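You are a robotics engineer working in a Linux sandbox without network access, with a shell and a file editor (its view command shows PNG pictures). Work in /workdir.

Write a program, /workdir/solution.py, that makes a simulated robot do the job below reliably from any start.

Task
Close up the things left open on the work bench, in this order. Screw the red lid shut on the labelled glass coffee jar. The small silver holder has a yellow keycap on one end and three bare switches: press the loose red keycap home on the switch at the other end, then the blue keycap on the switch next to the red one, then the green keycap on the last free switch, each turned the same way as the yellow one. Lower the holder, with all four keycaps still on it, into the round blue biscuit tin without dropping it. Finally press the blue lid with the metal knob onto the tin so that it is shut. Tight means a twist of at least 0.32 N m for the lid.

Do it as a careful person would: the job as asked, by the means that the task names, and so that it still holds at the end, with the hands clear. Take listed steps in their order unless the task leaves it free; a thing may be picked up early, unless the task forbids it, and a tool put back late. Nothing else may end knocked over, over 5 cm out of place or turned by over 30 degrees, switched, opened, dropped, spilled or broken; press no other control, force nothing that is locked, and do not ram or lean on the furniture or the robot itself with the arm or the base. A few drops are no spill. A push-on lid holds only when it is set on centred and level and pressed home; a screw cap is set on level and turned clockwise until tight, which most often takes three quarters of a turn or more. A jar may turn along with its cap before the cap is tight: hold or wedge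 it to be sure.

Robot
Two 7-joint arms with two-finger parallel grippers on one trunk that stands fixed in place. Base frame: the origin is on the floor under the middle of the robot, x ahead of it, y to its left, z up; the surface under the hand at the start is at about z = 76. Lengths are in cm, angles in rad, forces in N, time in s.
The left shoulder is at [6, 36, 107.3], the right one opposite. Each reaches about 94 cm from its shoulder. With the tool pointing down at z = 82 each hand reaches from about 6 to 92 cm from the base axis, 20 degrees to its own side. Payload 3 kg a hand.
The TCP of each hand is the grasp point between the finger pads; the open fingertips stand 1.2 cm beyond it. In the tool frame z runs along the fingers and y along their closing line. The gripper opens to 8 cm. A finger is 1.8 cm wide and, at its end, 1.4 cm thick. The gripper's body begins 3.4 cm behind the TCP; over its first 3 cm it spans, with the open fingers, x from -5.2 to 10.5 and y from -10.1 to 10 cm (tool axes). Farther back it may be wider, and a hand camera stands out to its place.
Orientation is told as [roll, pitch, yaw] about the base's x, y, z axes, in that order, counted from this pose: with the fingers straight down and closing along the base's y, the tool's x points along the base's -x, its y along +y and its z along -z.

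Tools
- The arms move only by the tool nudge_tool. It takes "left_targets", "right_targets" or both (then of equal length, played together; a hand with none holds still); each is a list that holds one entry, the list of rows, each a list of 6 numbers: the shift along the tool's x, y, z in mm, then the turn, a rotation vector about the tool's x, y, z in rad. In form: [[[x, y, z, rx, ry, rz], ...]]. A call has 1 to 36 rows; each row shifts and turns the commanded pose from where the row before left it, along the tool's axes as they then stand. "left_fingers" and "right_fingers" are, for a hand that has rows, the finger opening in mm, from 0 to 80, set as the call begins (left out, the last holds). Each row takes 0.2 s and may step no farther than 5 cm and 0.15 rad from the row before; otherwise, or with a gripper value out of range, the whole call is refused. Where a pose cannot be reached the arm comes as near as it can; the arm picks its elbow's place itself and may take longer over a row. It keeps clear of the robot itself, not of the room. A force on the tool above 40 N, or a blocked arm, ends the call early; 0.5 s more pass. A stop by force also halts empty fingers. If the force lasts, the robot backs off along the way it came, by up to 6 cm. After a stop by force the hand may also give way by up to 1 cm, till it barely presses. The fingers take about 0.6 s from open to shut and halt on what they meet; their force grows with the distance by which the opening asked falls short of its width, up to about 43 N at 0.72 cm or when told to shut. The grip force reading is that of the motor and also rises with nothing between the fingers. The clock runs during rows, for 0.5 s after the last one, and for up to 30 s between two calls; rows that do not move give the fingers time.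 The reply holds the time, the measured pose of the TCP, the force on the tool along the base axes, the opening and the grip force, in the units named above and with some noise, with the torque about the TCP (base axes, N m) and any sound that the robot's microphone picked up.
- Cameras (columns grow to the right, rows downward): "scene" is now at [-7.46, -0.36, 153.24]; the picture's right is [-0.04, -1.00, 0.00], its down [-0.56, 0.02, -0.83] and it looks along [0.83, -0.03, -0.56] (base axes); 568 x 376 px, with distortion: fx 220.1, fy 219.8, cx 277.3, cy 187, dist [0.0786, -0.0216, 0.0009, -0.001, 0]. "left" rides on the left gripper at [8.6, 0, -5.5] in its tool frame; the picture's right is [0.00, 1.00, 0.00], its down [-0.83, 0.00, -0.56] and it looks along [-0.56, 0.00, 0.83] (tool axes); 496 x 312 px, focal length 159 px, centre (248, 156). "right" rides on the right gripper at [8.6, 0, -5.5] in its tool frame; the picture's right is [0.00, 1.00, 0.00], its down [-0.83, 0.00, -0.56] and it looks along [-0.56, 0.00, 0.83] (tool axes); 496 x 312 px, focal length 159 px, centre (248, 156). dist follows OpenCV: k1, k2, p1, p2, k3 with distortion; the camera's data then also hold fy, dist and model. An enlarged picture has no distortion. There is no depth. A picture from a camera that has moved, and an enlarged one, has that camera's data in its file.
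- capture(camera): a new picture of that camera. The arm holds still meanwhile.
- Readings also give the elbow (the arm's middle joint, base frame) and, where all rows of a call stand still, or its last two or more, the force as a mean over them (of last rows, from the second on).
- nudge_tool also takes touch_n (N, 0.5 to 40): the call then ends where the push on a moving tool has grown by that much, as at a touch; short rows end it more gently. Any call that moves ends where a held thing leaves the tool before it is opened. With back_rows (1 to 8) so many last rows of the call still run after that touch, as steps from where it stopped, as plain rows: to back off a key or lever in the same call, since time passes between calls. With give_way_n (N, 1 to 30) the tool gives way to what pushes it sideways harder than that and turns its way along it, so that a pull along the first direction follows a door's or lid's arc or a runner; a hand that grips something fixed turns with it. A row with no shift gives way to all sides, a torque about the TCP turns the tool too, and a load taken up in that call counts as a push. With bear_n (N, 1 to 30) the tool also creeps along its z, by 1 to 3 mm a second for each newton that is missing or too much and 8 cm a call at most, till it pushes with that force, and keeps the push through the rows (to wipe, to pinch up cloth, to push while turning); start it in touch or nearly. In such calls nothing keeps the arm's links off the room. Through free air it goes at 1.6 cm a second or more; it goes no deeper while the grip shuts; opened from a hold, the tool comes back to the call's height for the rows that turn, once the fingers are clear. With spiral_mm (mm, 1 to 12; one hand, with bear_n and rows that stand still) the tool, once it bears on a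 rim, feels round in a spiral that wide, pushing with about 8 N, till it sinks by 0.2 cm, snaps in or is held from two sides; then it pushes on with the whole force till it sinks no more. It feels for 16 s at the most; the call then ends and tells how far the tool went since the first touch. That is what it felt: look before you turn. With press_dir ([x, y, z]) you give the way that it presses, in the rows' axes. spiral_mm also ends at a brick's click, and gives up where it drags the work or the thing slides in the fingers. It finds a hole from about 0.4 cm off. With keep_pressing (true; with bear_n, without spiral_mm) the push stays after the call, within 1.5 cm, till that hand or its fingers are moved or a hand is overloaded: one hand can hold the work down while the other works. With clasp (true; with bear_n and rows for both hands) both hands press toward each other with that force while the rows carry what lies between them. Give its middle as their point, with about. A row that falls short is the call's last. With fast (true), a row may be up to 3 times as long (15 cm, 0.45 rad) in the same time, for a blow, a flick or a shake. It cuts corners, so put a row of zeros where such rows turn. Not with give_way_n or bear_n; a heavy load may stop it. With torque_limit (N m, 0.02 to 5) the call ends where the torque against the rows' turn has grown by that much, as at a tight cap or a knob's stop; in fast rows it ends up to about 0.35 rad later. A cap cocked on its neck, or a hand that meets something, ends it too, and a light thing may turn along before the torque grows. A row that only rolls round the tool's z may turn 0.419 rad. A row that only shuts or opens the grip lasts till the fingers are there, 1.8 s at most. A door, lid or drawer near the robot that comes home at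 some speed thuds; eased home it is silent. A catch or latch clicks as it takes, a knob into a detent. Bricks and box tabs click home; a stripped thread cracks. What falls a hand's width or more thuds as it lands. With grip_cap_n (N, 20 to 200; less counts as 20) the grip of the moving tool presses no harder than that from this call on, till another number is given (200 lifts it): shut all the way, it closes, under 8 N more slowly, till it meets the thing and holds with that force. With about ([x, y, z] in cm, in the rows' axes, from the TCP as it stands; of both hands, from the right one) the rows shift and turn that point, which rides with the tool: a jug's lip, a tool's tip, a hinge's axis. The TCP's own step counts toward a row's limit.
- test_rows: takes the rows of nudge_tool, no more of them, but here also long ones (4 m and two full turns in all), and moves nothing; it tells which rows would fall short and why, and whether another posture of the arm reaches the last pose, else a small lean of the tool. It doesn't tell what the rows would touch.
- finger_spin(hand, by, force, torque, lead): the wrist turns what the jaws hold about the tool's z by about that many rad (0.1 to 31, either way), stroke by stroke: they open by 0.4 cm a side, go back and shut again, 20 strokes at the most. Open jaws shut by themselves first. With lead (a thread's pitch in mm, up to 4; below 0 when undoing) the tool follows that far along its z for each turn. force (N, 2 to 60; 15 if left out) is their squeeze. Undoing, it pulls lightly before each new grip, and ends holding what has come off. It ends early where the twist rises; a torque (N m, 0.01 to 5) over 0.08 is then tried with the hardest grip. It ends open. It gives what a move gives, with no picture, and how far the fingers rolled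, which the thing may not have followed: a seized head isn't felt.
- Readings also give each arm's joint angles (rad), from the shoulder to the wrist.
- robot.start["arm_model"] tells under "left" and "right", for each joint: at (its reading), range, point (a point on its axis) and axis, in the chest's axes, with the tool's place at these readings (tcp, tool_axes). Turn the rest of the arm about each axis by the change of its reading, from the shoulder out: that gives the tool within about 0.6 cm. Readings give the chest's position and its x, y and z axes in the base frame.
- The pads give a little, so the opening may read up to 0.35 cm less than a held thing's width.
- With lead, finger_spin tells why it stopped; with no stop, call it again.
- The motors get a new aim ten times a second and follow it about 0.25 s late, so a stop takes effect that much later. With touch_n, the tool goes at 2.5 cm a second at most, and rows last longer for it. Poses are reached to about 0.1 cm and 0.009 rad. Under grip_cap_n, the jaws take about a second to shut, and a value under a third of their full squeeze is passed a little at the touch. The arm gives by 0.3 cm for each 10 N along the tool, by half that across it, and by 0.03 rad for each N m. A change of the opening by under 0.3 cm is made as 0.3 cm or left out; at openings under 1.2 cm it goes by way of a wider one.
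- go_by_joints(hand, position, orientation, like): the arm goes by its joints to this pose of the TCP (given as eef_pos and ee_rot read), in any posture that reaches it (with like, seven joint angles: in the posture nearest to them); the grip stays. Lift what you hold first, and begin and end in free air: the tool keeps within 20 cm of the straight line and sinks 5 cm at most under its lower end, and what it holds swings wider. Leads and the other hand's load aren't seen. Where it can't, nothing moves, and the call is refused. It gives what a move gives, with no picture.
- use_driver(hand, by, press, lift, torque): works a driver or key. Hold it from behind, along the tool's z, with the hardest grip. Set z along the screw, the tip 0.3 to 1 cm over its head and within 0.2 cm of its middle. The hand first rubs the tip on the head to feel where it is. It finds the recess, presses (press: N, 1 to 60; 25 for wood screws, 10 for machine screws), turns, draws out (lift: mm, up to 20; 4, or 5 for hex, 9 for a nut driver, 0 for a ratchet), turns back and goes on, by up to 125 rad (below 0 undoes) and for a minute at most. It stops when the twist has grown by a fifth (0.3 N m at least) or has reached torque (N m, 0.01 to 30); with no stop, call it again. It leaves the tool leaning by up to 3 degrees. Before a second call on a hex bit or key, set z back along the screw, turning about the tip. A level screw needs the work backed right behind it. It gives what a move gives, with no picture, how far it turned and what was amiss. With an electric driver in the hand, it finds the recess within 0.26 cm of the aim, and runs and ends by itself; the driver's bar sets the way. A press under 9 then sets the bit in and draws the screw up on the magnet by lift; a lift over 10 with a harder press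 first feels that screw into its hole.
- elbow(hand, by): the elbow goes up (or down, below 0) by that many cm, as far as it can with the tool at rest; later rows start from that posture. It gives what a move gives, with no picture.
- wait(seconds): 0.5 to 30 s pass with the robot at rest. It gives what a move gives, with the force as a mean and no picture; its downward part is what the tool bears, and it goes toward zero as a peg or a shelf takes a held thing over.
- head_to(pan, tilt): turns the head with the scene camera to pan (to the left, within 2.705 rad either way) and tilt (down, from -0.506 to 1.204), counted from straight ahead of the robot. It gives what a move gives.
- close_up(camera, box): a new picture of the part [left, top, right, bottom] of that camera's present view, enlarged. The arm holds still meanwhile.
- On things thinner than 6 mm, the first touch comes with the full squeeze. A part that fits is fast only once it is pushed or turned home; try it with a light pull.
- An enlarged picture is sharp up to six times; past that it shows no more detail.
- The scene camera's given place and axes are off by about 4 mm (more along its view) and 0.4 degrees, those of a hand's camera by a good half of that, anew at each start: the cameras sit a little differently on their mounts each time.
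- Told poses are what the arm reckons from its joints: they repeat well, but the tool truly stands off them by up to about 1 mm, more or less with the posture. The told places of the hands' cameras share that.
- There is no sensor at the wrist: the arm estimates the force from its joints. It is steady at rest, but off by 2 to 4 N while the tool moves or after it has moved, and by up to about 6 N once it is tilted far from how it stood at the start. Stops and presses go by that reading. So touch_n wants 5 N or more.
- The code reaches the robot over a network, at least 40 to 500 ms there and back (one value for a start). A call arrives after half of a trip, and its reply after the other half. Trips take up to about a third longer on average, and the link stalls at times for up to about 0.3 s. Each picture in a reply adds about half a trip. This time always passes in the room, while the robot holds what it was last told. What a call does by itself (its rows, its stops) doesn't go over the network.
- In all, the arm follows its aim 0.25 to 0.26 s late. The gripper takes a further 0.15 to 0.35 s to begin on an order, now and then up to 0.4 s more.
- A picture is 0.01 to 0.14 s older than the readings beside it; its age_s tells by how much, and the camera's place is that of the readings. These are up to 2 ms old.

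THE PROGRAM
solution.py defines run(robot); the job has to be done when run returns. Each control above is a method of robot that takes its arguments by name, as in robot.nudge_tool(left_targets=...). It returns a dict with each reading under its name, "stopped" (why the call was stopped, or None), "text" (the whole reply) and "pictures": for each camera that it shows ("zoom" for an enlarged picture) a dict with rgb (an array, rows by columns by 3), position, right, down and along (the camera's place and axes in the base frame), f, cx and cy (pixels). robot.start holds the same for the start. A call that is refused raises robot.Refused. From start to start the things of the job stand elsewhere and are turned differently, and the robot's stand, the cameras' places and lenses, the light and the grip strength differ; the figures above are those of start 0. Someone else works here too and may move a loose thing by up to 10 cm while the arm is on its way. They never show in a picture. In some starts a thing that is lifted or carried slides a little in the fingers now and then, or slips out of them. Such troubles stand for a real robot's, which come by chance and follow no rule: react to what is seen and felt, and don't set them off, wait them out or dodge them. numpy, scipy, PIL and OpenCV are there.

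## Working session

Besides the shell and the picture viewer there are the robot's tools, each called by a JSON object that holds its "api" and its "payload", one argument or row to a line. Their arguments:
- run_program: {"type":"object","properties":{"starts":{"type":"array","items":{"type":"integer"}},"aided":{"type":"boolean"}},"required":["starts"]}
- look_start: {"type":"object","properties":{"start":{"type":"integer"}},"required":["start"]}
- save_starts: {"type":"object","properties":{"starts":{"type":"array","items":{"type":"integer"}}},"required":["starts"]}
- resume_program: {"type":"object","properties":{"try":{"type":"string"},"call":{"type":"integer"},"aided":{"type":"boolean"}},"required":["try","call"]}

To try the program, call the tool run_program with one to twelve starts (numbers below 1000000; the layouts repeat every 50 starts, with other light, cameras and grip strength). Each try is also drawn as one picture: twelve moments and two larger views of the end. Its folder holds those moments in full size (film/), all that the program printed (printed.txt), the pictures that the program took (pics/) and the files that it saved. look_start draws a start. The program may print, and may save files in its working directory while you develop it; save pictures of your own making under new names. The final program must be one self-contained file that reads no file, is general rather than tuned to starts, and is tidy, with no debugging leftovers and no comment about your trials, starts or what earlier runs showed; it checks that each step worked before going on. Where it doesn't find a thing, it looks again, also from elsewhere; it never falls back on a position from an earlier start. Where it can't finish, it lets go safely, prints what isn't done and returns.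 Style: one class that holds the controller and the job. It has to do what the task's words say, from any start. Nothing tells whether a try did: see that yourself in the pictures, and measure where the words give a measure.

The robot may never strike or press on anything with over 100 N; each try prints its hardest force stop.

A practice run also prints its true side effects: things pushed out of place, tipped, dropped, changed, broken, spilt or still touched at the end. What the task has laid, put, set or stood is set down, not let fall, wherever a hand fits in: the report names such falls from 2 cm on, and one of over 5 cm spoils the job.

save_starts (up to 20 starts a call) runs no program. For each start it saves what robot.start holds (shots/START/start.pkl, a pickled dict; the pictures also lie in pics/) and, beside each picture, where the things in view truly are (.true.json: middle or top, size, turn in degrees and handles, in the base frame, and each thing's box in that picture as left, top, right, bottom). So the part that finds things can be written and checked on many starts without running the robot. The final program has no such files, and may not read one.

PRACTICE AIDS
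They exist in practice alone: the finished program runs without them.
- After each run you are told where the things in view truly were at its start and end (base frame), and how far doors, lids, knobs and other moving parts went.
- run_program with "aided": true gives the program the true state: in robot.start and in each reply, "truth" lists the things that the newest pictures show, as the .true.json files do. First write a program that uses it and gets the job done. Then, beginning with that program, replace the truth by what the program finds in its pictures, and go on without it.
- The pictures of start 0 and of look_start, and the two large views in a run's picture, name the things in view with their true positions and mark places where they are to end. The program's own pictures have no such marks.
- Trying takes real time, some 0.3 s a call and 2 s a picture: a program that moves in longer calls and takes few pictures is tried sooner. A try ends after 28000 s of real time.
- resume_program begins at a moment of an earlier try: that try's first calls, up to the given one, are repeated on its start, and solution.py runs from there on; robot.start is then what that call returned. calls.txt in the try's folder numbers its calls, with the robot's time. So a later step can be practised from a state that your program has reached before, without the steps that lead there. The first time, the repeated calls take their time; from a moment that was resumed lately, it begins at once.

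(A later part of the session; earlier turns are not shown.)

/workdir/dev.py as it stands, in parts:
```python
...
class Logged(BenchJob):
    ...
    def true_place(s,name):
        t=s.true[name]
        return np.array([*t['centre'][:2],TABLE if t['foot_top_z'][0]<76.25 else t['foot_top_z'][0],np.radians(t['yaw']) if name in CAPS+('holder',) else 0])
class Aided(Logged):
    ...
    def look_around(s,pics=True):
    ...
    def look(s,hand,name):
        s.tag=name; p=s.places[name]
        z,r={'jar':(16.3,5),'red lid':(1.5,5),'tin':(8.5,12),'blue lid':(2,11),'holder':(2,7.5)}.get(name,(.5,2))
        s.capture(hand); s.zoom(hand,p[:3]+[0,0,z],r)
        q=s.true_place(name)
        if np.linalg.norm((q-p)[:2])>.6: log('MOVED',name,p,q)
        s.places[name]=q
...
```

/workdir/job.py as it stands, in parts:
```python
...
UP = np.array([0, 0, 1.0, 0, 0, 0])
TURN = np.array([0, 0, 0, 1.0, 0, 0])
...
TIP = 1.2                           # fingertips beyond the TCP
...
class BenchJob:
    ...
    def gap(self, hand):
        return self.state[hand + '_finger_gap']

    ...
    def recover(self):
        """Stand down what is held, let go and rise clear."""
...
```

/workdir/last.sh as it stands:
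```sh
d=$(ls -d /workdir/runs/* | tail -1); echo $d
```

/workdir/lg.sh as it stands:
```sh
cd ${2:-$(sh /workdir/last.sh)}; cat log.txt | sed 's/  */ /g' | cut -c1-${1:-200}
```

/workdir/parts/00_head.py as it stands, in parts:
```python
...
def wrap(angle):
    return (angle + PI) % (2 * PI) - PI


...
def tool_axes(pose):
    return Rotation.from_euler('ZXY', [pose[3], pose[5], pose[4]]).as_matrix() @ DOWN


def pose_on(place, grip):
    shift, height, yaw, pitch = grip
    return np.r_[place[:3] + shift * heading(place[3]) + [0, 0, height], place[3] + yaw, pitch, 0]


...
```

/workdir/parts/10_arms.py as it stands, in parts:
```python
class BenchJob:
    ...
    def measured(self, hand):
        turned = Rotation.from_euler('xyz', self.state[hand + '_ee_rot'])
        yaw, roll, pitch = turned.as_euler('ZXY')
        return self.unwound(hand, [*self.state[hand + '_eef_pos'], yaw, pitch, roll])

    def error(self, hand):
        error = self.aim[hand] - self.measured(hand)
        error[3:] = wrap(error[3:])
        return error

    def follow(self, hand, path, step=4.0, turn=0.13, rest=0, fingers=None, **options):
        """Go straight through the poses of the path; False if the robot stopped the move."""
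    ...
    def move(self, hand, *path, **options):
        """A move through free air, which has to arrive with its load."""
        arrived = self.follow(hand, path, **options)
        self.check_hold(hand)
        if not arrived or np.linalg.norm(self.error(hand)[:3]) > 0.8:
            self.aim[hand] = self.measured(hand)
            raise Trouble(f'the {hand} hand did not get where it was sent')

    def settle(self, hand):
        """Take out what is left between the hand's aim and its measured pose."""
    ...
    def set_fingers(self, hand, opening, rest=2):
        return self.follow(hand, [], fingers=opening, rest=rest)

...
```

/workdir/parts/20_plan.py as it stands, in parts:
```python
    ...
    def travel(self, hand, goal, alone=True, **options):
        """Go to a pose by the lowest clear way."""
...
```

```bash
cd /workdir && sh lg.sh 175 runs/025_start1 | grep -v "capture\|close_up\|settle" | sed -n '50,190p'
```

```text
 74 149.0 l travel<fetch<relocate [45.26 40.4 99.1 0.01 -0. 0. ] F [1.4, -1.2, -0.2] Tz 0.08 g 7.96 0.1 
 77 150.3 l take<fetch<relocate [45.26 40.4 99.1 0.01 -0. 0. ] F [1.5, -1.3, -0.1] Tz 0.08 g 7.96 0.0 
 78 154.2 l lower<take<fetch [45.26 40.39 92.03 0.01 -0. 0. ] F [0.5, -1.8, -0.5] Tz 0.14 g 7.96 0.1 
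 81 157.9 l set_fingers<take<fetch [45.16 40.4 92.08 0. -0. 0. ] F [1.7, -3.0, -1.3] Tz 0.21 g 6.44 29.5 
 82 160.8 l travel<set_down<relocate [54.24 52.33 92.76 0. 0. -0. ] F [0.9, -1.1, -7.4] Tz 0.13 g 6.44 29.5 ([54.3, 52.3, 84.8], 0) 
 83 162.8 l lower<set_down<relocate [54.3 52.35 92.11 0. 0. -0. ] F [0.9, -2.0, -6.0] Tz 0.29 g 6.44 29.9 ([54.3, 52.3, 84.2], 0) ['stopped in row 7 (left hand): the force on 
 84 164.2 l set_fingers<let_go<set_down [54.3 52.35 92.11 0. 0. -0. ] F [0.8, -2.1, -2.3] Tz 0.24 g 8.0 0.1 
 85 165.5 l let_go<set_down<relocate [54.31 52.27 95.61 0. 0. -0. ] F [0.7, -1.3, -2.0] Tz 0.1 g 8.0 0.0 
 88 169.4 l travel<fetch<fit_keycap [69. 19.89 81.76 0. -0. -0. ] F [0.3, -1.0, -0.1] Tz 0.28 g 2.83 0.1 
 91 170.8 l take<fetch<fit_keycap [68.97 19.94 81.75 0. -0. -0. ] F [0.7, -1.7, -0.8] Tz 0.29 g 2.83 0.1 
 92 173.4 l lower<take<fetch [68.93 19.86 77.63 0. -0. -0. ] F [1.7, -3.2, 0.0] Tz 0.21 g 2.83 0.1 
 94 176.3 l pinch_keycap<take<fetch [69.02 19.98 77.15 0. -0. 0. ] F [-0.5, -1.4, 3.7] Tz 0.28 g 2.83 0.2 
 95 177.4 l pinch_keycap<take<fetch [69.02 19.98 77.15 0. -0. 0. ] F [0.1, -1.4, 2.4] Tz 0.27 g 2.83 0.4 
 96 178.8 l set_fingers<pinch_keycap<take [69.02 19.98 77.15 -0.01 -0. 0. ] F [0.8, -1.9, -0.3] Tz 0.2 g 1.73 0.2 
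 97 180.1 l set_fingers<pinch_keycap<take [69.01 19.98 77.21 -0.01 -0. 0. ] F [0.2, -1.3, 0.7] Tz 0.16 g 1.63 9.0 
 98 181.9 l pinch_keycap<take<fetch [69.02 19.98 77.56 -0.01 -0. 0. ] F [1.4, -1.3, -1.9] Tz 0.15 g 1.63 8.7 
 99 189.2 l travel<hover_over_switch<fit_keycap [71.94 7.48 81.38 -2.82 0. -0. ] F [0.5, -2.2, -0.1] Tz 0.12 g 1.63 9.2 ([72.0, 7.5, 80.7], 7) 
 in hand [0.06 0. 0.68] tilt 7
103 191.1 l fit_keycap<_run_code<_run_module_as_main [71.91 7.49 79.92 -2.81 0. -0. ] F [1.2, -3.1, -1.1] Tz 0.01 g 1.63 8.6 ([72.0, 7.5, 79.3], 7) 
107 195.8 l fit_keycap<_run_code<_run_module_as_main [71.9 7.64 79.22 -2.81 0. 0. ] F [0.5, -2.6, 3.1] Tz 0.05 g 1.63 9.3 ([72.0, 7.6, 78.6], 7) 
108 197.7 l press<fit_keycap<_run_code [71.93 7.6 79.15 -2.81 0. 0. ] F [-0.4, -2.2, 7.0] Tz 0.08 g 1.63 9.2 ([72.0, 7.6, 78.5], 8) 
109 199.6 l press<fit_keycap<_run_code [71.95 7.63 78.85 -2.81 0. 0. ] F [-1.7, -1.4, 9.2] Tz 0.03 g 1.66 9.1 ([72.0, 7.5, 78.4], 0) ['heard: snap']
110 200.8 l press<fit_keycap<_run_code [71.94 7.61 78.92 -2.81 0. 0. ] F [2.4, -2.2, -0.2] Tz -0.01 g 1.66 9.8 ([72.0, 7.5, 78.5], 0) 
111 202.4 l set_fingers<let_go<fit_keycap [71.94 7.6 78.92 -2.81 0. 0. ] F [2.3, -3.1, -0.7] Tz 0.01 g 2.85 0.0 
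112 203.7 l let_go<fit_keycap<_run_code [71.89 7.62 82.37 -2.81 0. 0. ] F [1.8, -1.8, 0.1] Tz 0.13 g 2.85 0.0 
113 205.3 l raise_elbow<travel<fetch [71.92 7.55 82.37 -2.81 -0. 0. ] F [1.5, -2.6, 0.8] Tz 0.14 g 2.85 0.1 ['left hand out of reach, approached as far as the arm can: row 1']
114 210.5 l travel<fetch<fit_keycap [60.98 20.02 81.7 0.01 -0. 0. ] F [1.6, -3.1, -0.9] Tz 0.33 g 2.85 0.0 
117 211.8 l take<fetch<fit_keycap [60.97 20.02 81.68 0. -0. 0. ] F [2.0, -2.7, -1.1] Tz 0.32 g 2.85 0.0 
118 214.5 l lower<take<fetch [60.96 20.02 77.64 0. -0. 0. ] F [0.4, -2.3, 0.0] Tz 0.2 g 2.85 0.0 
119 216.5 l pinch_keycap<take<fetch [60.94 20.01 77.17 0. 0. 0. ] F [-1.9, -1.5, 6.2] Tz 0.18 g 2.85 0.1 
120 217.6 l pinch_keycap<take<fetch [60.93 20.01 77.17 0. 0. 0. ] F [-0.2, -2.1, 2.2] Tz 0.19 g 2.85 0.2 
121 218.8 l set_fingers<pinch_keycap<take [60.95 20. 77.17 0. 0. 0. ] F [0.9, -1.5, 1.6] Tz 0.2 g 1.75 0.1 
122 219.9 l set_fingers<pinch_keycap<take [60.98 20. 77.21 0.01 -0. 0. ] F [1.0, -1.4, 2.1] Tz 0.17 g 1.63 9.5 
123 221.7 l pinch_keycap<take<fetch [60.98 20.01 77.67 0.01 0. 0. ] F [1.3, -2.4, 0.3] Tz 0.12 g 1.5 4.4 
124 223.2 l set_fingers<take<fetch [60.98 20.02 77.58 0. 0. 0. ] F [0.5, -2.6, -1.2] Tz 0.08 g 2.78 0.1 
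125 224.6 l take<fetch<fit_keycap [60.91 20.02 81.69 0.01 0. 0. ] F [1.5, -3.4, -1.4] Tz 0.02 g 2.78 0.0 
128 226.1 l travel<fetch<fit_keycap [60.93 19.91 81.67 0.01 0. 0. ] F [0.7, -2.5, -1.4] Tz 0.14 g 2.78 0.0 
131 227.4 l take<fetch<fit_keycap [60.93 19.91 81.67 0.01 0. 0. ] F [0.8, -2.5, -1.5] Tz 0.15 g 2.78 0.1 
132 230.1 l lower<take<fetch [60.93 19.89 77.56 0. 0. 0. ] F [1.6, -1.6, -1.3] Tz 0.43 g 2.78 0.1 
135 233.8 l pinch_keycap<take<fetch [61.08 19.91 77.16 -0. 0. 0. ] F [-1.6, -1.4, 6.5] Tz 0.37 g 2.78 0.0 
136 234.9 l pinch_keycap<take<fetch [61.08 19.91 77.16 -0. 0. 0. ] F [0.3, -2.0, 2.7] Tz 0.37 g 2.78 0.1 
137 236.2 l set_fingers<pinch_keycap<take [61.08 19.91 77.16 0.01 0. 0. ] F [0.9, -2.4, 0.1] Tz 0.35 g 1.79 0.0 
138 237.4 l set_fingers<pinch_keycap<take [61.08 19.91 77.17 0.01 0. 0. ] F [-0.1, -1.9, 1.1] Tz 0.31 g 1.66 8.6 
139 239.3 l pinch_keycap<take<fetch [61.03 19.92 77.58 0.01 0. 0. ] F [1.6, -2.6, -1.1] Tz 0.18 g 1.63 9.0 
140 246.5 l travel<hover_over_switch<fit_keycap [69.61 6.87 81.39 -2.81 -0. 0. ] F [0.4, -1.6, -1.2] Tz 0.18 g 1.63 8.7 ([69.7, 6.8, 80.7], 1) 
 in hand [0.06 0.1 0.69] tilt 1
144 248.5 l fit_keycap<_run_code<_run_module_as_main [69.5 6.69 79.94 -2.81 -0. 0. ] F [2.2, -2.0, -1.4] Tz 0.22 g 1.63 9.2 ([69.7, 6.6, 79.3], 1) 
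148 253.1 l fit_keycap<_run_code<_run_module_as_main [69.48 6.55 79.25 -2.8 0. 0. ] F [1.8, -2.1, 2.9] Tz 0.28 g 1.63 8.9 ([69.6, 6.5, 78.6], 1) 
149 254.7 l press<fit_keycap<_run_code [69.51 6.54 79.24 -2.81 0. 0.01] F [-0.1, -2.5, 6.3] Tz 0.26 g 1.63 8.4 ([69.6, 6.5, 78.5], 1) 
150 257.1 l press<fit_keycap<_run_code [69.51 6.56 78.81 -2.8 0. -0. ] F [-1.2, -0.4, 8.5] Tz 0.28 g 1.63 10.8 ([69.6, 6.5, 78.5], 0) ['heard: snap']
151 258.4 l press<fit_keycap<_run_code [69.42 6.59 78.83 -2.8 0. -0. ] F [1.1, -0.9, 0.8] Tz 0.34 g 1.63 10.5 ([69.5, 6.5, 78.5], 0) 
152 259.8 l set_fingers<let_go<fit_keycap [69.42 6.59 78.83 -2.8 0. -0. ] F [1.7, -1.1, -0.1] Tz 0.34 g 2.83 0.0 
153 261.1 l let_go<fit_keycap<_run_code [69.42 6.59 82.32 -2.8 0. -0. ] F [1.1, -1.7, -1.6] Tz 0.4 g 2.83 0.1 
154 264.6 l travel<fetch<relocate [69.06 -0. 81.74 -1.56 0. 0. ] F [0.8, -1.6, -0.5] Tz 0.36 g 2.83 0.1 
157 266.0 l take<fetch<relocate [69.05 0.02 81.72 -1.57 0. 0. ] F [0.9, -1.7, -0.8] Tz 0.31 g 2.83 0.0 
158 268.6 l lower<take<fetch [68.96 0.02 77.62 -1.57 0. 0. ] F [0.7, -1.9, -0.8] Tz 0.15 g 2.83 0.0 
159 270.6 l pinch_keycap<take<fetch [69.02 -0. 77.16 -1.57 0. 0. ] F [-1.1, -1.5, 2.2] Tz 0.23 g 2.85 0.1 
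160 271.7 l pinch_keycap<take<fetch [69.02 -0.01 77.16 -1.57 0. 0. ] F [-0.2, -2.5, -0.7] Tz 0.26 g 2.83 0.1 
161 273.2 l set_fingers<pinch_keycap<take [69.02 -0.01 77.16 -1.57 0. 0. ] F [0.0, -2.4, -1.0] Tz 0.25 g 1.75 0.1 
162 274.2 l set_fingers<pinch_keycap<take [69.01 -0.01 77.21 -1.57 0. 0. ] F [0.6, -2.3, -0.5] Tz 0.24 g 1.63 9.1 
163 276.1 l pinch_keycap<take<fetch [68.99 0. 77.61 -1.57 0. 0. ] F [1.5, -2.4, -0.9] Tz 0.17 g 1.63 8.7 
164 277.7 l travel<set_down<relocate [68.06 2.67 81.43 -1.57 0. 0.01] F [0.9, -1.3, -0.3] Tz 0.09 g 1.33 0.1 ([64.6, 0.8, 76.9], 166) ['stopped in row 6 (left hand): the held 
TROUBLE the green keycap slipped
165 279.3 l set_fingers<recover<_run_code [68.05 2.66 81.44 -1.57 0. 0. ] F [1.1, -1.8, -0.1] Tz 0.08 g 2.53 0.1 
166 282.0 l recover<_run_code<_run_module_as_main [68.01 2.67 97.99 -1.57 0. 0. ] F [-0.1, -1.2, 0.1] Tz 0.1 g 2.53 0.0 
167 286.8 l travel<park<look_around [ 38.08 44. 108.04 0. 0. 0. ] F [0.1, -2.1, -1.9] Tz 0.01 g 2.53 0.1 
TILTED green keycap {'name': 'green keycap', 'centre': [64.6, 0.8, 76.5], 'size': [1.7, 1.7, 1.0], 'yaw': 179.0, 'tilt': 180, 'foot_top_z': [76.0, 76.9]}
171 293.3 l travel<fetch<relocate [64.63 0.76 81.68 -1.59 0. -0. ] F [2.4, -2.6, -0.8] Tz 0.18 g 2.83 0.1 
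174 294.6 l take<fetch<relocate [64.63 0.76 81.68 -1.59 0. -0. ] F [2.5, -2.5, -0.8] Tz 0.18 g 2.83 0.1 
175 297.3 l lower<take<fetch [64.58 0.83 77.63 -1.59 0. -0. ] F [2.8, -2.4, -0.5] Tz 0.49 g 2.83 0.0 
176 299.3 l pinch_keycap<take<fetch [64.62 0.82 77.15 -1.59 0. -0. ] F [-0.1, -2.7, 3.1] Tz 0.25 g 2.85 0.2 
177 300.4 l pinch_keycap<take<fetch [64.64 0.82 77.15 -1.59 0. -0. ] F [1.6, -3.3, 1.6] Tz 0.27 g 2.85 0.2 
178 301.8 l set_fingers<pinch_keycap<take [64.64 0.82 77.15 -1.59 0. -0. ] F [1.3, -3.7, -0.2] Tz 0.3 g 1.75 0.2 
179 303.1 l set_fingers<pinch_keycap<take [64.65 0.81 77.15 -1.59 0. -0. ] F [1.1, -3.4, 2.3] Tz 0.31 g 1.66 9.3 
180 304.9 l pinch_keycap<take<fetch [64.59 0.8 77.57 -1.59 0. -0. ] F [0.6, -2.4, -2.6] Tz 0.11 g 1.66 9.2 
181 308.4 l travel<set_down<relocate [57.13 6.78 77.84 -1.59 -0. -0. ] F [0.9, -1.0, -1.2] Tz 0.15 g 1.66 8.9 ([57.2, 6.8, 77.2], 180) 
182 310.2 l lower<set_down<relocate [57.12 6.79 77.15 -1.59 0. -0. ] F [-0.7, -2.3, 1.1] Tz 0.24 g 1.66 9.1 ([57.1, 6.7, 76.5], 180) 
183 311.9 l set_fingers<let_go<set_down [57.13 6.77 77.15 -1.59 0. -0. ] F [0.0, -2.0, 1.5] Tz 0.19 g 2.85 0.1 
184 313.1 l let_go<set_down<relocate [57.07 6.85 80.56 -1.59 0. -0. ] F [2.0, -3.1, -2.0] Tz 0.09 g 2.85 0.2 
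187 317.3 l travel<fetch<fit_keycap [57.11 6.69 81.76 -3.16 -0. 0. ] F [2.2, -2.7, -0.9] Tz 0.07 g 2.85 0.0 
190 318.6 l take<fetch<fit_keycap [57.13 6.66 81.73 -3.16 -0. 0. ] F [1.5, -3.0, -1.5] Tz 0.09 g 2.85 0.1 
191 321.2 l lower<take<fetch [57.12 6.67 77.61 -3.16 -0. 0. ] F [2.2, -2.7, 0.1] Tz 0.25 g 2.85 0.0 
192 323.3 l pinch_keycap<take<fetch [57.12 6.66 77.14 -3.16 -0. -0. ] F [-1.7, -1.2, 6.8] Tz 0.17 g 2.88 0.2 
193 324.3 l pinch_keycap<take<fetch [57.12 6.66 77.14 -3.16 -0. -0. ] F [0.0, -2.4, 2.2] Tz 0.16 g 2.85 0.1 
194 325.8 l set_fingers<pinch_keycap<take [57.14 6.65 77.14 -3.16 -0. -0. ] F [0.9, -2.6, 2.3] Tz 0.13 g 1.77 0.0 
195 327.2 l set_fingers<pinch_keycap<take [57.14 6.65 77.14 -3.16 -0. -0. ] F [0.1, -2.5, 2.5] Tz 0.14 g 1.63 10.9 
196 329.1 l pinch_keycap<take<fetch [57.13 6.67 77.61 -3.16 -0. -0. ] F [0.7, -2.9, -1.6] Tz -0.01 g 1.63 11.1 
197 331.9 l travel<hover_over_switch<fit_keycap [67.01 5.59 81.34 -2.83 0. 0. ] F [0.5, -2.2, -2.0] Tz 0.14 g 1.63 11.8 ([67.1, 5.5, 80.7], 180) 
 in hand [0.06 0.11 0.64] tilt 180
201 333.9 l fit_keycap<_run_code<_run_module_as_main [67.06 5.62 79.95 -2.83 0. 0. ] F [1.3, -1.4, -1.6] Tz 0.22 g 1.63 11.5 ([67.1, 5.5, 79.3], 180) 
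205 338.5 l fit_keycap<_run_code<_run_module_as_main [67.05 5.67 79.08 -2.83 0. 0. ] F [1.8, -3.7, 0.4] Tz 0.32 g 1.63 11.3 ([67.1, 5.6, 78.4], 180) 
206 340.6 l press<fit_keycap<_run_code [67.1 5.62 79.03 -2.83 0. 0. ] F [1.9, -3.0, 7.1] Tz 0.3 g 1.63 10.8 ([67.1, 5.5, 78.4], 180) 
207 342.4 l press<fit_keycap<_run_code [67.17 5.59 78.85 -2.83 0. -0. ] F [1.1, -2.9, 10.8] Tz 0.32 g 1.63 11.6 ([67.2, 5.5, 78.4], 179) 
208 344.3 l press<fit_keycap<_run_code [67.2 5.59 78.75 -2.83 0. -0. ] F [1.8, -1.3, 14.7] Tz 0.35 g 1.63 11.6 ([67.2, 5.5, 78.3], 180) 
209 345.9 l press<fit_keycap<_run_code [67.05 5.68 78.78 -2.83 -0. -0. ] F [2.1, -3.5, 1.9] Tz 0.33 g 1.63 11.5 ([67.1, 5.6, 78.4], 179) 
210 347.6 l fit_keycap<_run_code<_run_module_as_main [67.02 5.66 80.11 -2.83 -0. -0. ] F [0.6, -2.5, -1.1] Tz 0.09 g 1.63 11.0 ([67.0, 5.6, 79.7], 179) 
211 348.9 l travel<hover_over_switch<fit_keycap [67.08 5.75 81.34 -2.83 -0. -0. ] F [0.3, -2.4, -0.7] Tz 0.21 g 1.63 11.3 ([67.1, 5.6, 80.9], 179) 
 in hand [-0.03 0.15 0.44] tilt 179
215 350.8 l fit_keycap<_run_code<_run_module_as_main [67.14 5.68 79.91 -2.83 -0. -0. ] F [0.6, -3.1, -0.5] Tz 0.39 g 1.63 11.0 ([67.2, 5.6, 79.5], 180) 
219 355.4 l fit_keycap<_run_code<_run_module_as_main [67.11 5.73 79.03 -2.83 0. 0. ] F [1.7, -1.1, -1.0] Tz 0.24 g 1.63 11.5 ([67.1, 5.6, 78.6], 180) 
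220 357.6 l press<fit_keycap<_run_code [67.1 5.69 78.79 -2.83 0.01 0. ] F [1.1, -2.6, 5.4] Tz 0.27 g 1.63 11.1 ([67.1, 5.6, 78.4], 180) 
221 359.5 l press<fit_keycap<_run_code [67.19 5.66 78.76 -2.83 0. 0. ] F [1.1, -2.5, 9.4] Tz 0.23 g 1.63 11.0 ([67.2, 5.6, 78.4], 180) 
222 361.3 l press<fit_keycap<_run_code [67.26 5.65 78.74 -2.83 0. 0. ] F [0.0, -0.9, 16.6] Tz 0.24 g 1.63 10.5 ([67.3, 5.5, 78.3], 180) 
223 363.0 l press<fit_keycap<_run_code [67.14 5.71 78.79 -2.83 0. -0. ] F [1.8, -2.5, 2.7] Tz 0.15 g 1.63 11.1 ([67.2, 5.6, 78.4], 180) 
224 364.6 l fit_keycap<_run_code<_run_module_as_main [67.1 5.74 80.07 -2.83 0. -0. ] F [2.0, -1.7, -1.8] Tz 0.11 g 1.63 10.7 ([67.1, 5.6, 79.7], 180) 
225 365.9 l travel<hover_over_switch<fit_keycap [67.06 5.73 81.3 -2.83 0. -0. ] F [1.8, -2.6, -1.0] Tz 0.09 g 1.63 10.8 ([67.1, 5.6, 80.9], 180) 
 in hand [-0. 0.14 0.4 ] tilt 180
229 367.9 l fit_keycap<_run_code<_run_module_as_main [67.05 5.71 79.9 -2.83 0. -0. ] F [1.4, -2.3, -0.6] Tz 0.18 g 1.63 11.1 ([67.1, 5.6, 79.5], 180) 
230 369.9 l fit_keycap<_run_code<_run_module_as_main [67.08 5.73 78.99 -2.83 0. -0. ] F [1.1, -1.5, -1.2] Tz 0.11 g 1.63 11.4 ([67.1, 5.6, 78.6], 180) 
231 372.2 l press<fit_keycap<_run_code [67.13 5.71 78.78 -2.83 0. 0. ] F [1.3, -3.2, 4.2] Tz 0.15 g 1.63 11.5 ([67.2, 5.6, 78.4], 180) 
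232 374.0 l press<fit_keycap<_run_code [67.22 5.63 78.76 -2.83 0. 0. ] F [0.2, -2.6, 10.9] Tz 0.15 g 1.63 10.6 ([67.2, 5.6, 78.4], 180) 
233 375.9 l press<fit_keycap<_run_code [67.26 5.61 78.74 -2.83 0. 0. ] F [-0.9, -1.0, 16.2] Tz 0.17 g 1.63 10.7 ([67.3, 5.5, 78.3], 180) 
234 377.5 l press<fit_keycap<_run_code [67.13 5.7 78.79 -2.83 0. -0. ] F [0.7, -2.9, 1.5] Tz 0.16 g 1.63 11.5 ([67.1, 5.6, 78.4], 180) 
235 379.2 l fit_keycap<_run_code<_run_module_as_main [67.07 5.74 80.12 -2.83 0. -0. ] F [1.9, -3.1, -1.3] Tz 0.01 g 1.63 12.0 ([67.1, 5.6, 79.7], 180) 
TROUBLE the green keycap does not snap on
236 382.2 l travel<set_down<recover [57.05 6.69 77.87 -3.16 0. 0. ] F [1.5, -2.3, -1.9] Tz 0.09 g 1.63 11.1 ([57.1, 6.6, 77.4], 180) 
237 384.1 l lower<set_down<recover [57.11 6.7 77.16 -3.16 0. 0. ] F [3.2, -2.3, 0.5] Tz 0.25 g 1.63 11.1 ([57.1, 6.6, 76.7], 180) 
238 385.5 l set_fingers<let_go<set_down [57.1 6.64 77.18 -3.16 0. -0. ] F [1.3, -2.2, 2.3] Tz 0.24 g 2.83 0.1 
239 386.8 l let_go<set_down<recover [57.14 6.74 80.49 -3.16 0. 0. ] F [1.9, -3.7, -0.7] Tz 0.11 g 2.83 0.2 
240 388.4 l set_fingers<recover<_run_code [57.14 6.73 80.49 -3.16 0. 0. ] F [1.8, -3.7, -0.6] Tz 0.11 g 4.03 0.1 
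241 390.9 l recover<_run_code<_run_module_as_main [57.03 6.73 97.9 -3.16 0. 0. ] F [2.1, -1.9, -2.7] Tz 0.02 g 4.03 0.0 
242 397.3 l travel<park<look_around [ 37.95 44.04 107.89 -0. 0. -0. ] F [0.4, -2.4, -1.6] Tz 0.25 g 4.03 0.1 
TILTED green keycap {'name': 'green keycap', 'centre': [57.0, 6.5, 76.5], 'size': [1.7, 1.7, 1.0], 'yaw': 179.0, 'tilt': 180, 'foot_top_z': [76.0, 76.9]}
246 405.3 l travel<fetch<fit_keycap [57.01 6.49 81.56 -3.16 0. -0. ] F [1.4, -1.2, -1.1] Tz 0.22 g 2.83 0.2 
249 406.6 l take<fetch<fit_keycap [57.01 6.52 81.58 -3.16 0. 0. ] F [1.3, -1.5, -1.2] Tz 0.23 g 2.83 0.1 
250 409.3 l lower<take<fetch [57.04 6.57 77.4 -3.16 0. 0. ] F [1.1, -3.0, -1.2] Tz 0.19 g 2.83 0.1 
252 412.2 l pinch_keycap<take<fetch [57.04 6.47 77.17 -3.16 0. -0. ] F [-0.3, -0.3, 7.5] Tz 0.33 g 2.83 0.3 
253 413.3 l pinch_keycap<take<fetch [57.04 6.47 77.17 -3.16 0. -0. ] F [1.3, -1.4, 3.2] Tz 0.33 g 2.83 0.3 
254 414.7 l set_fingers<pinch_keycap<take [57.05 6.46 77.16 -3.16 -0. -0. ] F [2.7, -2.8, 0.6] Tz 0.29 g 1.75 0.1 
255 415.8 l set_fingers<pinch_keycap<take [57.05 6.46 77.17 -3.16 -0. -0. ] F [2.9, -2.6, 0.7] Tz 0.3 g 1.66 9.1 
256 417.6 l pinch_keycap<take<fetch [57.02 6.57 77.58 -3.16 -0. -0. ] F [1.4, -3.0, -1.7] Tz 0.07 g 1.66 9.5 
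257 420.5 l travel<hover_over_switch<fit_keycap [67.05 5.74 81.36 -2.83 -0. 0. ] F [0.6, -2.2, -0.4] Tz 0.04 g 1.66 9.0 ([67.0, 5.6, 80.7], 180) 
 in hand [-0.09 0.12 0.66] tilt 180
261 422.4 l fit_keycap<_run_code<_run_module_as_main [67.15 5.7 79.9 -2.83 0. 0. ] F [1.5, -2.0, 0.7] Tz 0.32 g 1.66 9.0 ([67.1, 5.6, 79.2], 180) 
262 424.4 l fit_keycap<_run_code<_run_module_as_main [67.19 5.67 79.07 -2.83 0. 0. ] F [1.7, -1.9, 0.6] Tz 0.19 g 1.66 9.3 ([67.1, 5.6, 78.4], 180) 
263 426.5 l press<fit_keycap<_run_code [67.23 5.66 79.02 -2.83 0.01 0. ] F [1.8, -2.4, 7.5] Tz 0.22 g 1.66 9.4 ([67.2, 5.5, 78.4], 180) 
264 428.3 l press<fit_keycap<_run_code [67.3 5.69 78.79 -2.83 0.01 0. ] F [1.1, -2.0, 10.2] Tz 0.3 g 1.66 9.6 ([67.2, 5.5, 78.4], 179) 
265 430.2 l press<fit_keycap<_run_code [67.32 5.68 78.75 -2.83 0.01 0. ] F [0.4, -1.3, 15.0] Tz 0.28 g 1.66 9.1 ([67.2, 5.5, 78.3], 180) 
266 431.9 l press<fit_keycap<_run_code [67.2 5.7 78.79 -2.83 0. 0. ] F [1.9, -2.0, 2.0] Tz 0.29 g 1.66 9.1 ([67.1, 5.6, 78.4], 179) 
267 433.5 l fit_keycap<_run_code<_run_module_as_main [67.1 5.7 80.18 -2.83 0. 0. ] F [2.8, -2.3, -1.6] Tz 0.1 g 1.66 9.5 ([67.1, 5.6, 79.8], 180) 
268 434.8 l travel<hover_over_switch<fit_keycap [67.12 5.69 81.34 -2.83 0. 0. ] F [1.5, -3.5, -0.9] Tz 0.04 g 1.66 9.3 ([67.0, 5.6, 80.9], 179) 
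```

```bash
cd /workdir && for r in 2 3; do echo == $r; sh lg.sh 185 runs/025_start$r | grep -v "capture\|close_up\|settle" | grep -B7 -A3 "TROUBLE" | grep -v "recover\|look_around" | awk '!s[$0]++' | head -60; done
```

```text
== 2
 99 193.1 l lower<take<fetch [69.04 19.9 77.56 0. 0. 0. ] F [1.0, -1.5, -0.2] Tz 0.04 g 2.79 0.0 
100 195.3 l pinch_keycap<take<fetch [69.02 19.91 77.2 0. 0. 0. ] F [-1.7, 2.0, 10.0] Tz -0.04 g 2.79 0.1 
101 196.4 l pinch_keycap<take<fetch [69.02 19.91 77.2 0. 0. 0. ] F [1.0, 1.2, 4.2] Tz -0.02 g 2.79 0.0 
102 198.0 l set_fingers<pinch_keycap<take [69.04 19.91 77.2 0. 0. 0. ] F [1.7, 0.0, 3.7] Tz -0.12 g 1.81 0.1 
103 199.5 l set_fingers<pinch_keycap<take [69.05 19.89 77.22 0. 0. 0. ] F [0.6, 0.6, 3.7] Tz -0.12 g 1.63 11.9 
104 201.5 l pinch_keycap<take<fetch [69. 19.89 77.57 0. 0. 0. ] F [0.1, -0.3, -1.6] Tz -0.09 g 1.63 12.0 
105 204.7 l travel<hover_over_switch<fit_keycap [69.86 16.44 81.29 -0.98 0. -0. ] F [2.0, 1.5, 1.0] Tz -0.05 g 1.25 0.1 ([67.3, 14.8, 76.9], 35) ['stopped in row 14 (left hand): the hel
TROUBLE the red keycap slipped
112 218.9 l travel<fetch<fit_keycap [67.36 14.81 81.68 -0.86 -0. -0. ] F [0.4, 0.3, 1.6] Tz 0.06 g 2.75 0.0 
115 220.6 l take<fetch<fit_keycap [67.38 14.9 81.69 -0.86 -0. -0. ] F [-1.6, 1.0, 0.7] Tz 0.1 g 2.75 0.0 
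116 223.4 l lower<take<fetch [67.45 14.87 77.62 -0.86 -0. -0. ] F [1.3, 0.8, 0.6] Tz -0.05 g 2.75 0.0 
118 226.5 l pinch_keycap<take<fetch [67.39 14.9 77.16 -0.85 0. 0. ] F [-1.3, 0.4, 7.3] Tz 0.06 g 2.74 0.1 
119 227.6 l pinch_keycap<take<fetch [67.39 14.9 77.17 -0.85 0. 0. ] F [0.1, -0.4, 3.4] Tz 0.05 g 2.75 0.1 
120 228.7 l set_fingers<pinch_keycap<take [67.38 14.9 77.17 -0.86 0. 0. ] F [0.2, -1.9, 0.9] Tz 0.13 g 1.75 0.0 ['stopped in row 1 (left hand): the force on the tool passed its limit at
TROUBLE the fingers caught on the table
--
158 293.4 l lower<take<fetch [61.06 20. 77.6 -0. 0. 0. ] F [-1.2, 0.0, 3.0] Tz 0.1 g 2.83 0.0 
160 296.5 l pinch_keycap<take<fetch [60.91 19.97 77.23 0. 0. 0. ] F [-1.5, 1.5, 9.0] Tz 0.09 g 2.83 0.2 
161 297.6 l pinch_keycap<take<fetch [60.91 19.97 77.23 0. 0. 0. ] F [0.3, 1.0, 4.5] Tz 0.1 g 2.83 0.1 
162 299.2 l set_fingers<pinch_keycap<take [60.92 19.96 77.23 0. 0. 0. ] F [-0.5, 0.1, 3.2] Tz 0.08 g 1.75 0.2 
163 300.8 l set_fingers<pinch_keycap<take [60.92 20.01 77.23 0. 0. 0. ] F [-0.9, -1.0, 4.2] Tz 0.06 g 1.63 12.6 
164 302.7 l pinch_keycap<take<fetch [61.01 20.07 77.62 0. 0. 0. ] F [-0.1, -1.5, -1.3] Tz -0.11 g 1.63 12.7 
165 310.2 l travel<hover_over_switch<fit_keycap [68.79 8.92 81.39 -2.94 0. 0. ] F [-0.9, 1.3, -0.5] Tz -0.16 g 1.23 0.0 ([68.8, 8.9, 78.6], 0) ['stopped in row 33 (left hand): the held 
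TROUBLE the blue keycap slipped
TROUBLE no way to move the blue keycap to a better place
== 3
181 277.5 l take<fetch<fit_keycap [60.83 14.98 81.68 -0. -0. 0. ] F [-1.9, 0.6, -1.2] Tz -0.03 g 2.79 0.0 
184 278.7 l travel<fetch<fit_keycap [60.83 14.84 81.69 0. -0. 0. ] F [-1.7, 0.6, -1.1] Tz -0.11 g 2.79 0.1 
187 279.7 l take<fetch<fit_keycap [60.83 14.85 81.69 0. -0. 0. ] F [-1.7, 0.6, -1.1] Tz -0.07 g 2.79 0.2 
188 282.3 l lower<take<fetch [60.92 14.86 77.61 -0. -0. 0. ] F [0.0, 1.3, 1.1] Tz 0.12 g 2.79 0.0 
189 284.2 l pinch_keycap<take<fetch [60.89 14.82 77.22 0. -0. 0. ] F [-3.3, 2.0, 10.8] Tz 0.09 g 2.79 0.3 
190 285.2 l pinch_keycap<take<fetch [60.89 14.82 77.22 0. -0. 0. ] F [-1.0, 1.1, 4.4] Tz 0.08 g 2.79 0.1 
191 286.2 l set_fingers<pinch_keycap<take [60.89 14.84 77.22 0. -0. 0. ] F [-0.2, 1.1, 1.8] Tz 0.09 g 2.18 0.3 ['stopped in row 1 (left hand): the force on the tool passed its limit at 
TROUBLE the fingers caught on the table
198 298.1 l travel<fetch<fit_keycap [60.87 14.91 81.72 0. -0. 0. ] F [-1.9, -0.2, -1.7] Tz -0.01 g 2.79 0.0 
201 299.1 l take<fetch<fit_keycap [60.86 14.94 81.71 0. -0. 0. ] F [-1.7, 0.0, -2.2] Tz -0.02 g 2.79 0.0 
202 301.7 l lower<take<fetch [60.88 14.9 77.62 0. -0. 0. ] F [-0.2, -0.7, 0.3] Tz 0.1 g 2.79 0.1 
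203 303.7 l pinch_keycap<take<fetch [60.92 14.94 77.23 0. -0. 0. ] F [-3.4, 0.9, 6.6] Tz 0.02 g 2.77 0.0 
204 304.6 l pinch_keycap<take<fetch [60.92 14.94 77.23 0. -0. 0. ] F [-2.2, 0.5, 2.8] Tz 0.05 g 2.77 0.0 
205 305.8 l set_fingers<pinch_keycap<take [60.94 14.93 77.23 -0. 0. 0. ] F [-0.1, -0.5, 1.2] Tz -0.14 g 2.18 0.1 ['stopped in row 1 (left hand): the force on the tool passed its limit a
--
268 395.7 r lower<take<fetch [68.93 -3.58 77.5 -0.79 -0. 0. ] F [-0.4, 0.5, -0.5] Tz 0.04 g 2.76 0.0 
271 399.2 r pinch_keycap<take<fetch [68.98 -3.57 77.26 -0.79 0. 0. ] F [-4.1, -3.0, 8.4] Tz 0.04 g 2.79 0.9 
272 400.2 r pinch_keycap<take<fetch [68.99 -3.56 77.27 -0.79 -0. 0. ] F [-1.0, -1.1, 2.9] Tz 0.05 g 2.76 0.0 
273 401.6 r set_fingers<pinch_keycap<take [69.02 -3.55 77.27 -0.78 0. -0. ] F [-2.2, -0.1, 2.4] Tz -0.03 g 1.76 0.0 
274 402.6 r set_fingers<pinch_keycap<take [68.97 -3.55 77.26 -0.78 0. 0. ] F [-1.7, -0.4, 3.4] Tz -0.14 g 1.62 13.6 
275 404.3 r pinch_keycap<take<fetch [68.96 -3.57 77.69 -0.78 0. 0. ] F [-0.6, -2.7, -0.9] Tz -0.13 g 1.62 13.1 
276 406.0 r travel<hover_over_switch<fit_keycap [68.92 -3.18 82.37 -0.59 0.01 -0. ] F [-0.3, -0.5, 1.2] Tz -0.1 g 1.18 0.1 ([72.3, 0.2, 76.5], 1) ['stopped in row 7 (right hand): the he
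TROUBLE the green keycap slipped
327 471.1 l fit_keycap<_run_code<_run_module_as_main [67.43 5.71 79.91 -2.74 0. 0. ] F [-1.0, -0.5, -0.2] Tz 0.09 g 1.67 16.1 ([67.6, 5.7, 79.6], 20) 
329 473.8 l fit_keycap<_run_code<_run_module_as_main [67.5 5.69 79.03 -2.74 0. 0. ] F [-2.7, 1.6, 0.2] Tz -0.06 g 1.67 16.7 ([67.7, 5.7, 78.7], 19) 
330 476.0 l press<fit_keycap<_run_code [67.63 5.58 78.82 -2.74 0. 0. ] F [-2.0, 0.5, 5.6] Tz 0.0 g 1.67 16.9 ([67.8, 5.6, 78.5], 19) 
331 477.8 l press<fit_keycap<_run_code [67.63 5.58 78.82 -2.74 0. 0. ] F [-5.2, 2.2, 13.3] Tz 0.0 g 1.67 16.1 ([67.8, 5.6, 78.5], 19) 
332 479.5 l press<fit_keycap<_run_code [67.63 5.58 78.81 -2.74 0. 0. ] F [-7.8, 3.7, 19.0] Tz 0.01 g 1.67 16.7 ([67.8, 5.6, 78.5], 19) 
333 481.1 l press<fit_keycap<_run_code [67.57 5.64 78.82 -2.74 0. 0. ] F [-2.1, 0.6, 3.2] Tz 0.02 g 1.67 16.1 ([67.7, 5.6, 78.6], 19) 
334 482.7 l fit_keycap<_run_code<_run_module_as_main [67.5 5.7 80.17 -2.74 0. 0. ] F [-0.9, 0.6, 0.0] Tz -0.18 g 1.67 16.3 ([67.6, 5.6, 79.9], 19) 
TROUBLE the green keycap does not snap on
337 491.8 l set_fingers<let_go<set_down [72.28 0.04 77.21 -0.73 0. 0. ] F [-1.4, -1.6, 2.5] Tz -0.02 g 2.74 0.0 
```

```bash
cd /workdir && cat > lab.py <<'E'
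from dev import *
def out(*a):
    with open('lab.txt','a') as f: f.write(' '.join(str(x) for x in a)+'\n')
class Lab(Aided):
    def setup(s):
        s.clutter=np.full((160,280),99.); s.table_edge=np.full((160,280),99.)
        s.look_around()
    def st(s,h,cap):
        t=s.true[cap]; p=s.measured(h); o=tool_axes(p).T@(np.array(t['centre'])-p[:3])
        return 'g%.2f/%.0f t%d y%+.1f z%.1f'%(s.gap(h),s.state[h+'_grasp_force'],t['tilt'],o[1],o[2]) if s.gap(h)>1.45 and abs(o[1])<.6 and o[2]<1.05 else 'LOST'
    def trial(s,h,cap,up,opens,turn=0,pitch=0,press=0):
        s.look(h,cap) if 0 else None
        s.places[cap]=s.true_place(cap)
        if s.true[cap]['tilt']>8: out(cap,'tilted',s.true[cap]['tilt']); return False
        pl=s.places[cap].copy(); pl[3]=wrap(4*pl[3])/4
        pose=pose_on(pl,(0,TIP*np.cos(pitch)+.9*abs(np.sin(pitch)),turn,pitch))
        s.travel(h,pose+3*UP,fingers=30)
        s.move(h,pose+.45*UP,step=.8); s.settle(h)
        for depth in (0.3,0.55,0.8):
            s.follow(h,[pose-depth*UP],step=.12,rest=1)
            if s.error(h)[2]<-.12: break
        z0=s.measured(h)[2]; pose[2]=z0+up
        if up>0: s.follow(h,[pose+.3*UP]); s.follow(h,[pose],step=.1); s.settle(h)
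        else: s.follow(h,[pose],rest=1)
        r=[]
        for o in opens:
            if not s.set_fingers(h,o,rest=3): r.append('STOP')
        r.append('dz%.2f'%(s.measured(h)[2]-z0)); r.append(s.st(h,cap))
        pose[2]=z0
        a=pose+(.8+max(up,0))*UP
        s.follow(h,[a],step=.25,rest=2); r.append(s.st(h,cap))
        for k in range(3):
            if r[-1]=='LOST': break
            s.follow(h,[a+.8*TURN,a-.3*TURN+np.r_[0,1,0,0,0,0],a],rest=3); r.append(s.st(h,cap))
        out(cap[0],up,opens,turn,pitch,'|'.join(r))
        s.aim[h]=s.aim[h] if s.state['stopped'] is None else s.measured(h)
        s.follow(h,[pose+max(up,0)*UP] if r[-1]!='LOST' else [],step=.2); s.set_fingers(h,30,rest=3); s.move(h,s.aim[h]+3*UP)
        return True
E
cat > solution.py <<'E'
import sys; sys.path.insert(0,'/workdir')
from lab import *
def run(robot):
    s=Lab(robot); s.setup()
    R=[(-.04,(17.5,13.5)),(-.04,(19,16)),(-.04,(18,15)),(-.04,(17.5,0)),(.15,(19,16)),(.15,(17.5,13.5)),(.3,(19,16)),(.3,(17.5,13.5)),(.15,(17.5,0))]
    caps=['blue keycap','red keycap','green keycap']
    for rep in range(3):
        for up,opens in R:
            try:
                while caps and not s.trial('left',caps[0],up,opens): caps.pop(0)
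            except Trouble as e: out('trouble',e); caps.pop(0); s.recover()
E
```

```text
(no output)
```

{"api": "run_program", "payload": {
  "starts": [0],
  "aided": true
}}

```text
start 0: the program ran to its end; ended at 539 s after 359 calls; force stops 6, the hardest at 40 N; side effects: none; picture: runs/026_start0/film.png
truly, at the start (base frame, cm): coffee jar middle [53.9, 33.1, 84.1], turned 173.0 degrees; keycap holder middle [71.3, 8.0, 77.0], turned -10.0 degrees; biscuit tin middle [70.0, -17.0, 80.2], turned -90.0 degrees; lid middle [49.0, 24.0, 77.3], turned -90.0 degrees; lid middle [50.5, -6.0, 77.7], turned -90.0 degrees; blue keycap middle [61.0, 20.0, 76.5], turned 0.0 degrees; spare direction pad middle [58.1, -47.1, 80.3], slid to -0.0 (shut 0.0, open 0.2); spare blue thumb stick middle [57.2, -49.0, 81.1], turned to 0.0 degrees (shut 0.0, open 22.0); green keycap middle [69.0, 0.0, 76.5], turned 0.0 degrees; spare back bumper middle [60.5, -48.0, 79.8], slid to -0.0 (shut 0.0, open 0.1); red keycap middle [69.0, 20.0, 76.5], turned 0.0 degrees; game controller middle [55.9, -52.0, 78.2], turned -90.0 degrees; spare orange thumb stick middle [57.2, -54.7, 81.1], turned to 0.0 degrees (shut 0.0, open 22.0); test button middle [75.0, 36.2, 78.1], slid to -0.0 (shut 0.0, open 0.2); cell tester middle [75.0, 34.0, 77.8], turned -90.0 degrees; yellow keycap middle [75.1, 7.3, 78.5], turned -10.0 degrees
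truly, at the end (base frame, cm): coffee jar middle [53.9, 33.1, 84.1], turned 173.0 degrees; keycap holder middle [71.3, 8.0, 77.0], turned -10.0 degrees; biscuit tin middle [70.0, -17.0, 80.2], turned -90.0 degrees; blue keycap middle [62.9, 16.9, 76.5], turned 33.0 degrees; red keycap middle [69.0, 20.0, 76.5], turned 0.0 degrees; lid middle [49.0, 24.0, 77.3], turned -90.0 degrees; yellow keycap middle [75.1, 7.3, 78.5], turned -10.0 degrees; green keycap middle [69.0, 0.0, 76.5], turned 0.0 degrees; cell tester middle [75.0, 34.0, 77.8], turned -90.0 degrees; lid middle [50.5, -6.0, 77.7], turned -90.0 degrees; rechargeable cell middle [91.6, 31.0, 76.9], turned 7.0 degrees; rechargeable cell middle [91.2, 33.9, 76.9], turned 7.0 degrees; cross screwdriver middle [45.0, -55.0, 77.5], turned -90.0 degrees; cell tray middle [91.0, 35.5, 76.5], turned -83.0 degrees; rechargeable cell middle [90.9, 36.8, 76.9], turned 7.0 degrees; rechargeable cell middle [90.5, 39.7, 76.9], turned 7.0 degrees
truly, parts that move: spare direction pad slides from 0 (shut) to 2 (open) mm: -0 at the start, -0 to -0 on the way, -0 at the end; spare blue thumb stick turns from 0 (shut) to 22 (open) degrees: 0 at the start, 0 to 0 on the way, 0 at the end; spare back bumper slides from 0 (shut) to 1 (open) mm: -0 at the start, -0 to -0 on the way, -0 at the end; spare orange thumb stick turns from 0 (shut) to 22 (open) degrees: 0 at the start, 0 to 0 on the way, 0 at the end; test button slides from 0 (shut) to 2 (open) mm: -0 at the start, -0 to -0 on the way, -0 at the end; kitchen scale tare button slides from 0 (shut) to 2 (open) mm: -0 at the start, -0 to -0 on the way, -0 at the end; spare next bumper slides from 0 (shut) to 1 (open) mm: -0 at the start, -0 to -0 on the way, -0 at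 the end
```

```bash
cd /workdir && cat $(sh last.sh)/lab.txt
```

```text
b -0.04 (17.5, 13.5) 0 0 dz0.00|g1.62/16 t10 y-0.0 z0.5|g1.62/16 t10 y-0.0 z0.6|g1.62/16 t10 y+0.0 z0.5|g1.62/16 t10 y-0.0 z0.5|g1.62/16 t10 y+0.1 z0.5
b -0.04 (19, 16) 0 0 STOP|dz0.00|g1.57/39 t8 y-0.1 z0.6|g1.57/39 t8 y-0.1 z0.6|g1.57/39 t8 y-0.2 z0.7|g1.57/39 t8 y-0.2 z0.6|g1.57/40 t7 y-0.1 z0.6
b -0.04 (18, 15) 0 0 dz0.00|g1.65/8 t6 y-0.0 z0.7|g1.65/7 t6 y+0.0 z0.6|g1.65/7 t6 y-0.0 z0.7|g1.65/7 t7 y-0.0 z0.7|g1.65/7 t7 y-0.0 z0.7
b -0.04 (17.5, 0) 0 0 dz0.14|g1.54/43 t3 y-0.0 z0.9|g1.54/44 t3 y-0.0 z0.9|g1.54/43 t3 y+0.0 z0.8|g1.54/43 t3 y-0.0 z0.8|LOST
b 0.15 (19, 16) 0 0 dz0.19|g1.65/2 t0 y-0.1 z0.9|LOST
b 0.15 (17.5, 13.5) 0 0 dz0.36|LOST|LOST
b 0.3 (19, 16) 0 0 dz0.31|g1.59/2 t0 y-0.1 z1.0|LOST
b 0.3 (17.5, 13.5) 0 0 dz0.36|LOST|LOST
b 0.15 (17.5, 0) 0 0 STOP|dz0.94|LOST|LOST
b -0.04 (17.5, 13.5) 0 0 dz0.12|g1.57/15 t0 y-0.1 z0.9|LOST
b -0.04 (19, 16) 0 0 dz0.00|g1.68/5 t7 y-0.1 z0.6|g1.65/6 t10 y-0.1 z0.7|g1.65/5 t9 y-0.1 z0.7|g1.65/4 t9 y-0.2 z0.7|g1.65/5 t9 y-0.1 z0.7
b -0.04 (18, 15) 0 0 dz0.03|g1.65/8 t8 y-0.2 z0.7|g1.65/8 t8 y-0.1 z0.7|g1.65/8 t7 y-0.2 z0.6|g1.65/8 t7 y-0.1 z0.7|g1.65/8 t7 y-0.1 z0.6
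b -0.04 (17.5, 0) 0 0 dz0.69|LOST|LOST
b 0.15 (19, 16) 0 0 dz0.20|g1.65/2 t0 y-0.1 z0.9|LOST
b 0.15 (17.5, 13.5) 0 0 dz0.29|g1.54/11 t0 y-0.0 z1.0|LOST
b 0.3 (19, 16) 0 0 dz0.29|g1.62/2 t0 y-0.1 z1.0|LOST
b 0.3 (17.5, 13.5) 0 0 dz0.41|LOST|LOST
b 0.15 (17.5, 0) 0 0 STOP|dz0.91|LOST|LOST
b -0.04 (17.5, 13.5) 0 0 dz0.19|g1.57/14 t0 y-0.1 z0.9|LOST
b -0.04 (19, 16) 0 0 dz0.01|g1.68/4 t7 y-0.1 z0.6|g1.68/5 t7 y-0.1 z0.7|g1.68/5 t7 y-0.1 z0.6|g1.68/5 t7 y-0.1 z0.7|g1.68/4 t7 y-0.1 z0.7
b -0.04 (18, 15) 0 0 dz0.01|g1.65/7 t8 y-0.2 z0.6|g1.65/7 t8 y-0.1 z0.7|g1.65/7 t8 y-0.2 z0.6|g1.65/8 t8 y-0.1 z0.6|g1.65/7 t8 y-0.1 z0.7
b -0.04 (17.5, 0) 0 0 STOP|dz0.96|LOST|LOST
b 0.15 (19, 16) 0 0 dz0.21|g1.62/2 t0 y-0.1 z1.0|LOST
b 0.15 (17.5, 13.5) 0 0 dz0.35|LOST|LOST
b 0.3 (19, 16) 0 0 dz0.34|LOST|LOST
b 0.3 (17.5, 13.5) 0 0 dz0.36|LOST|LOST
b 0.15 (17.5, 0) 0 0 STOP|dz0.96|LOST|LOST
```

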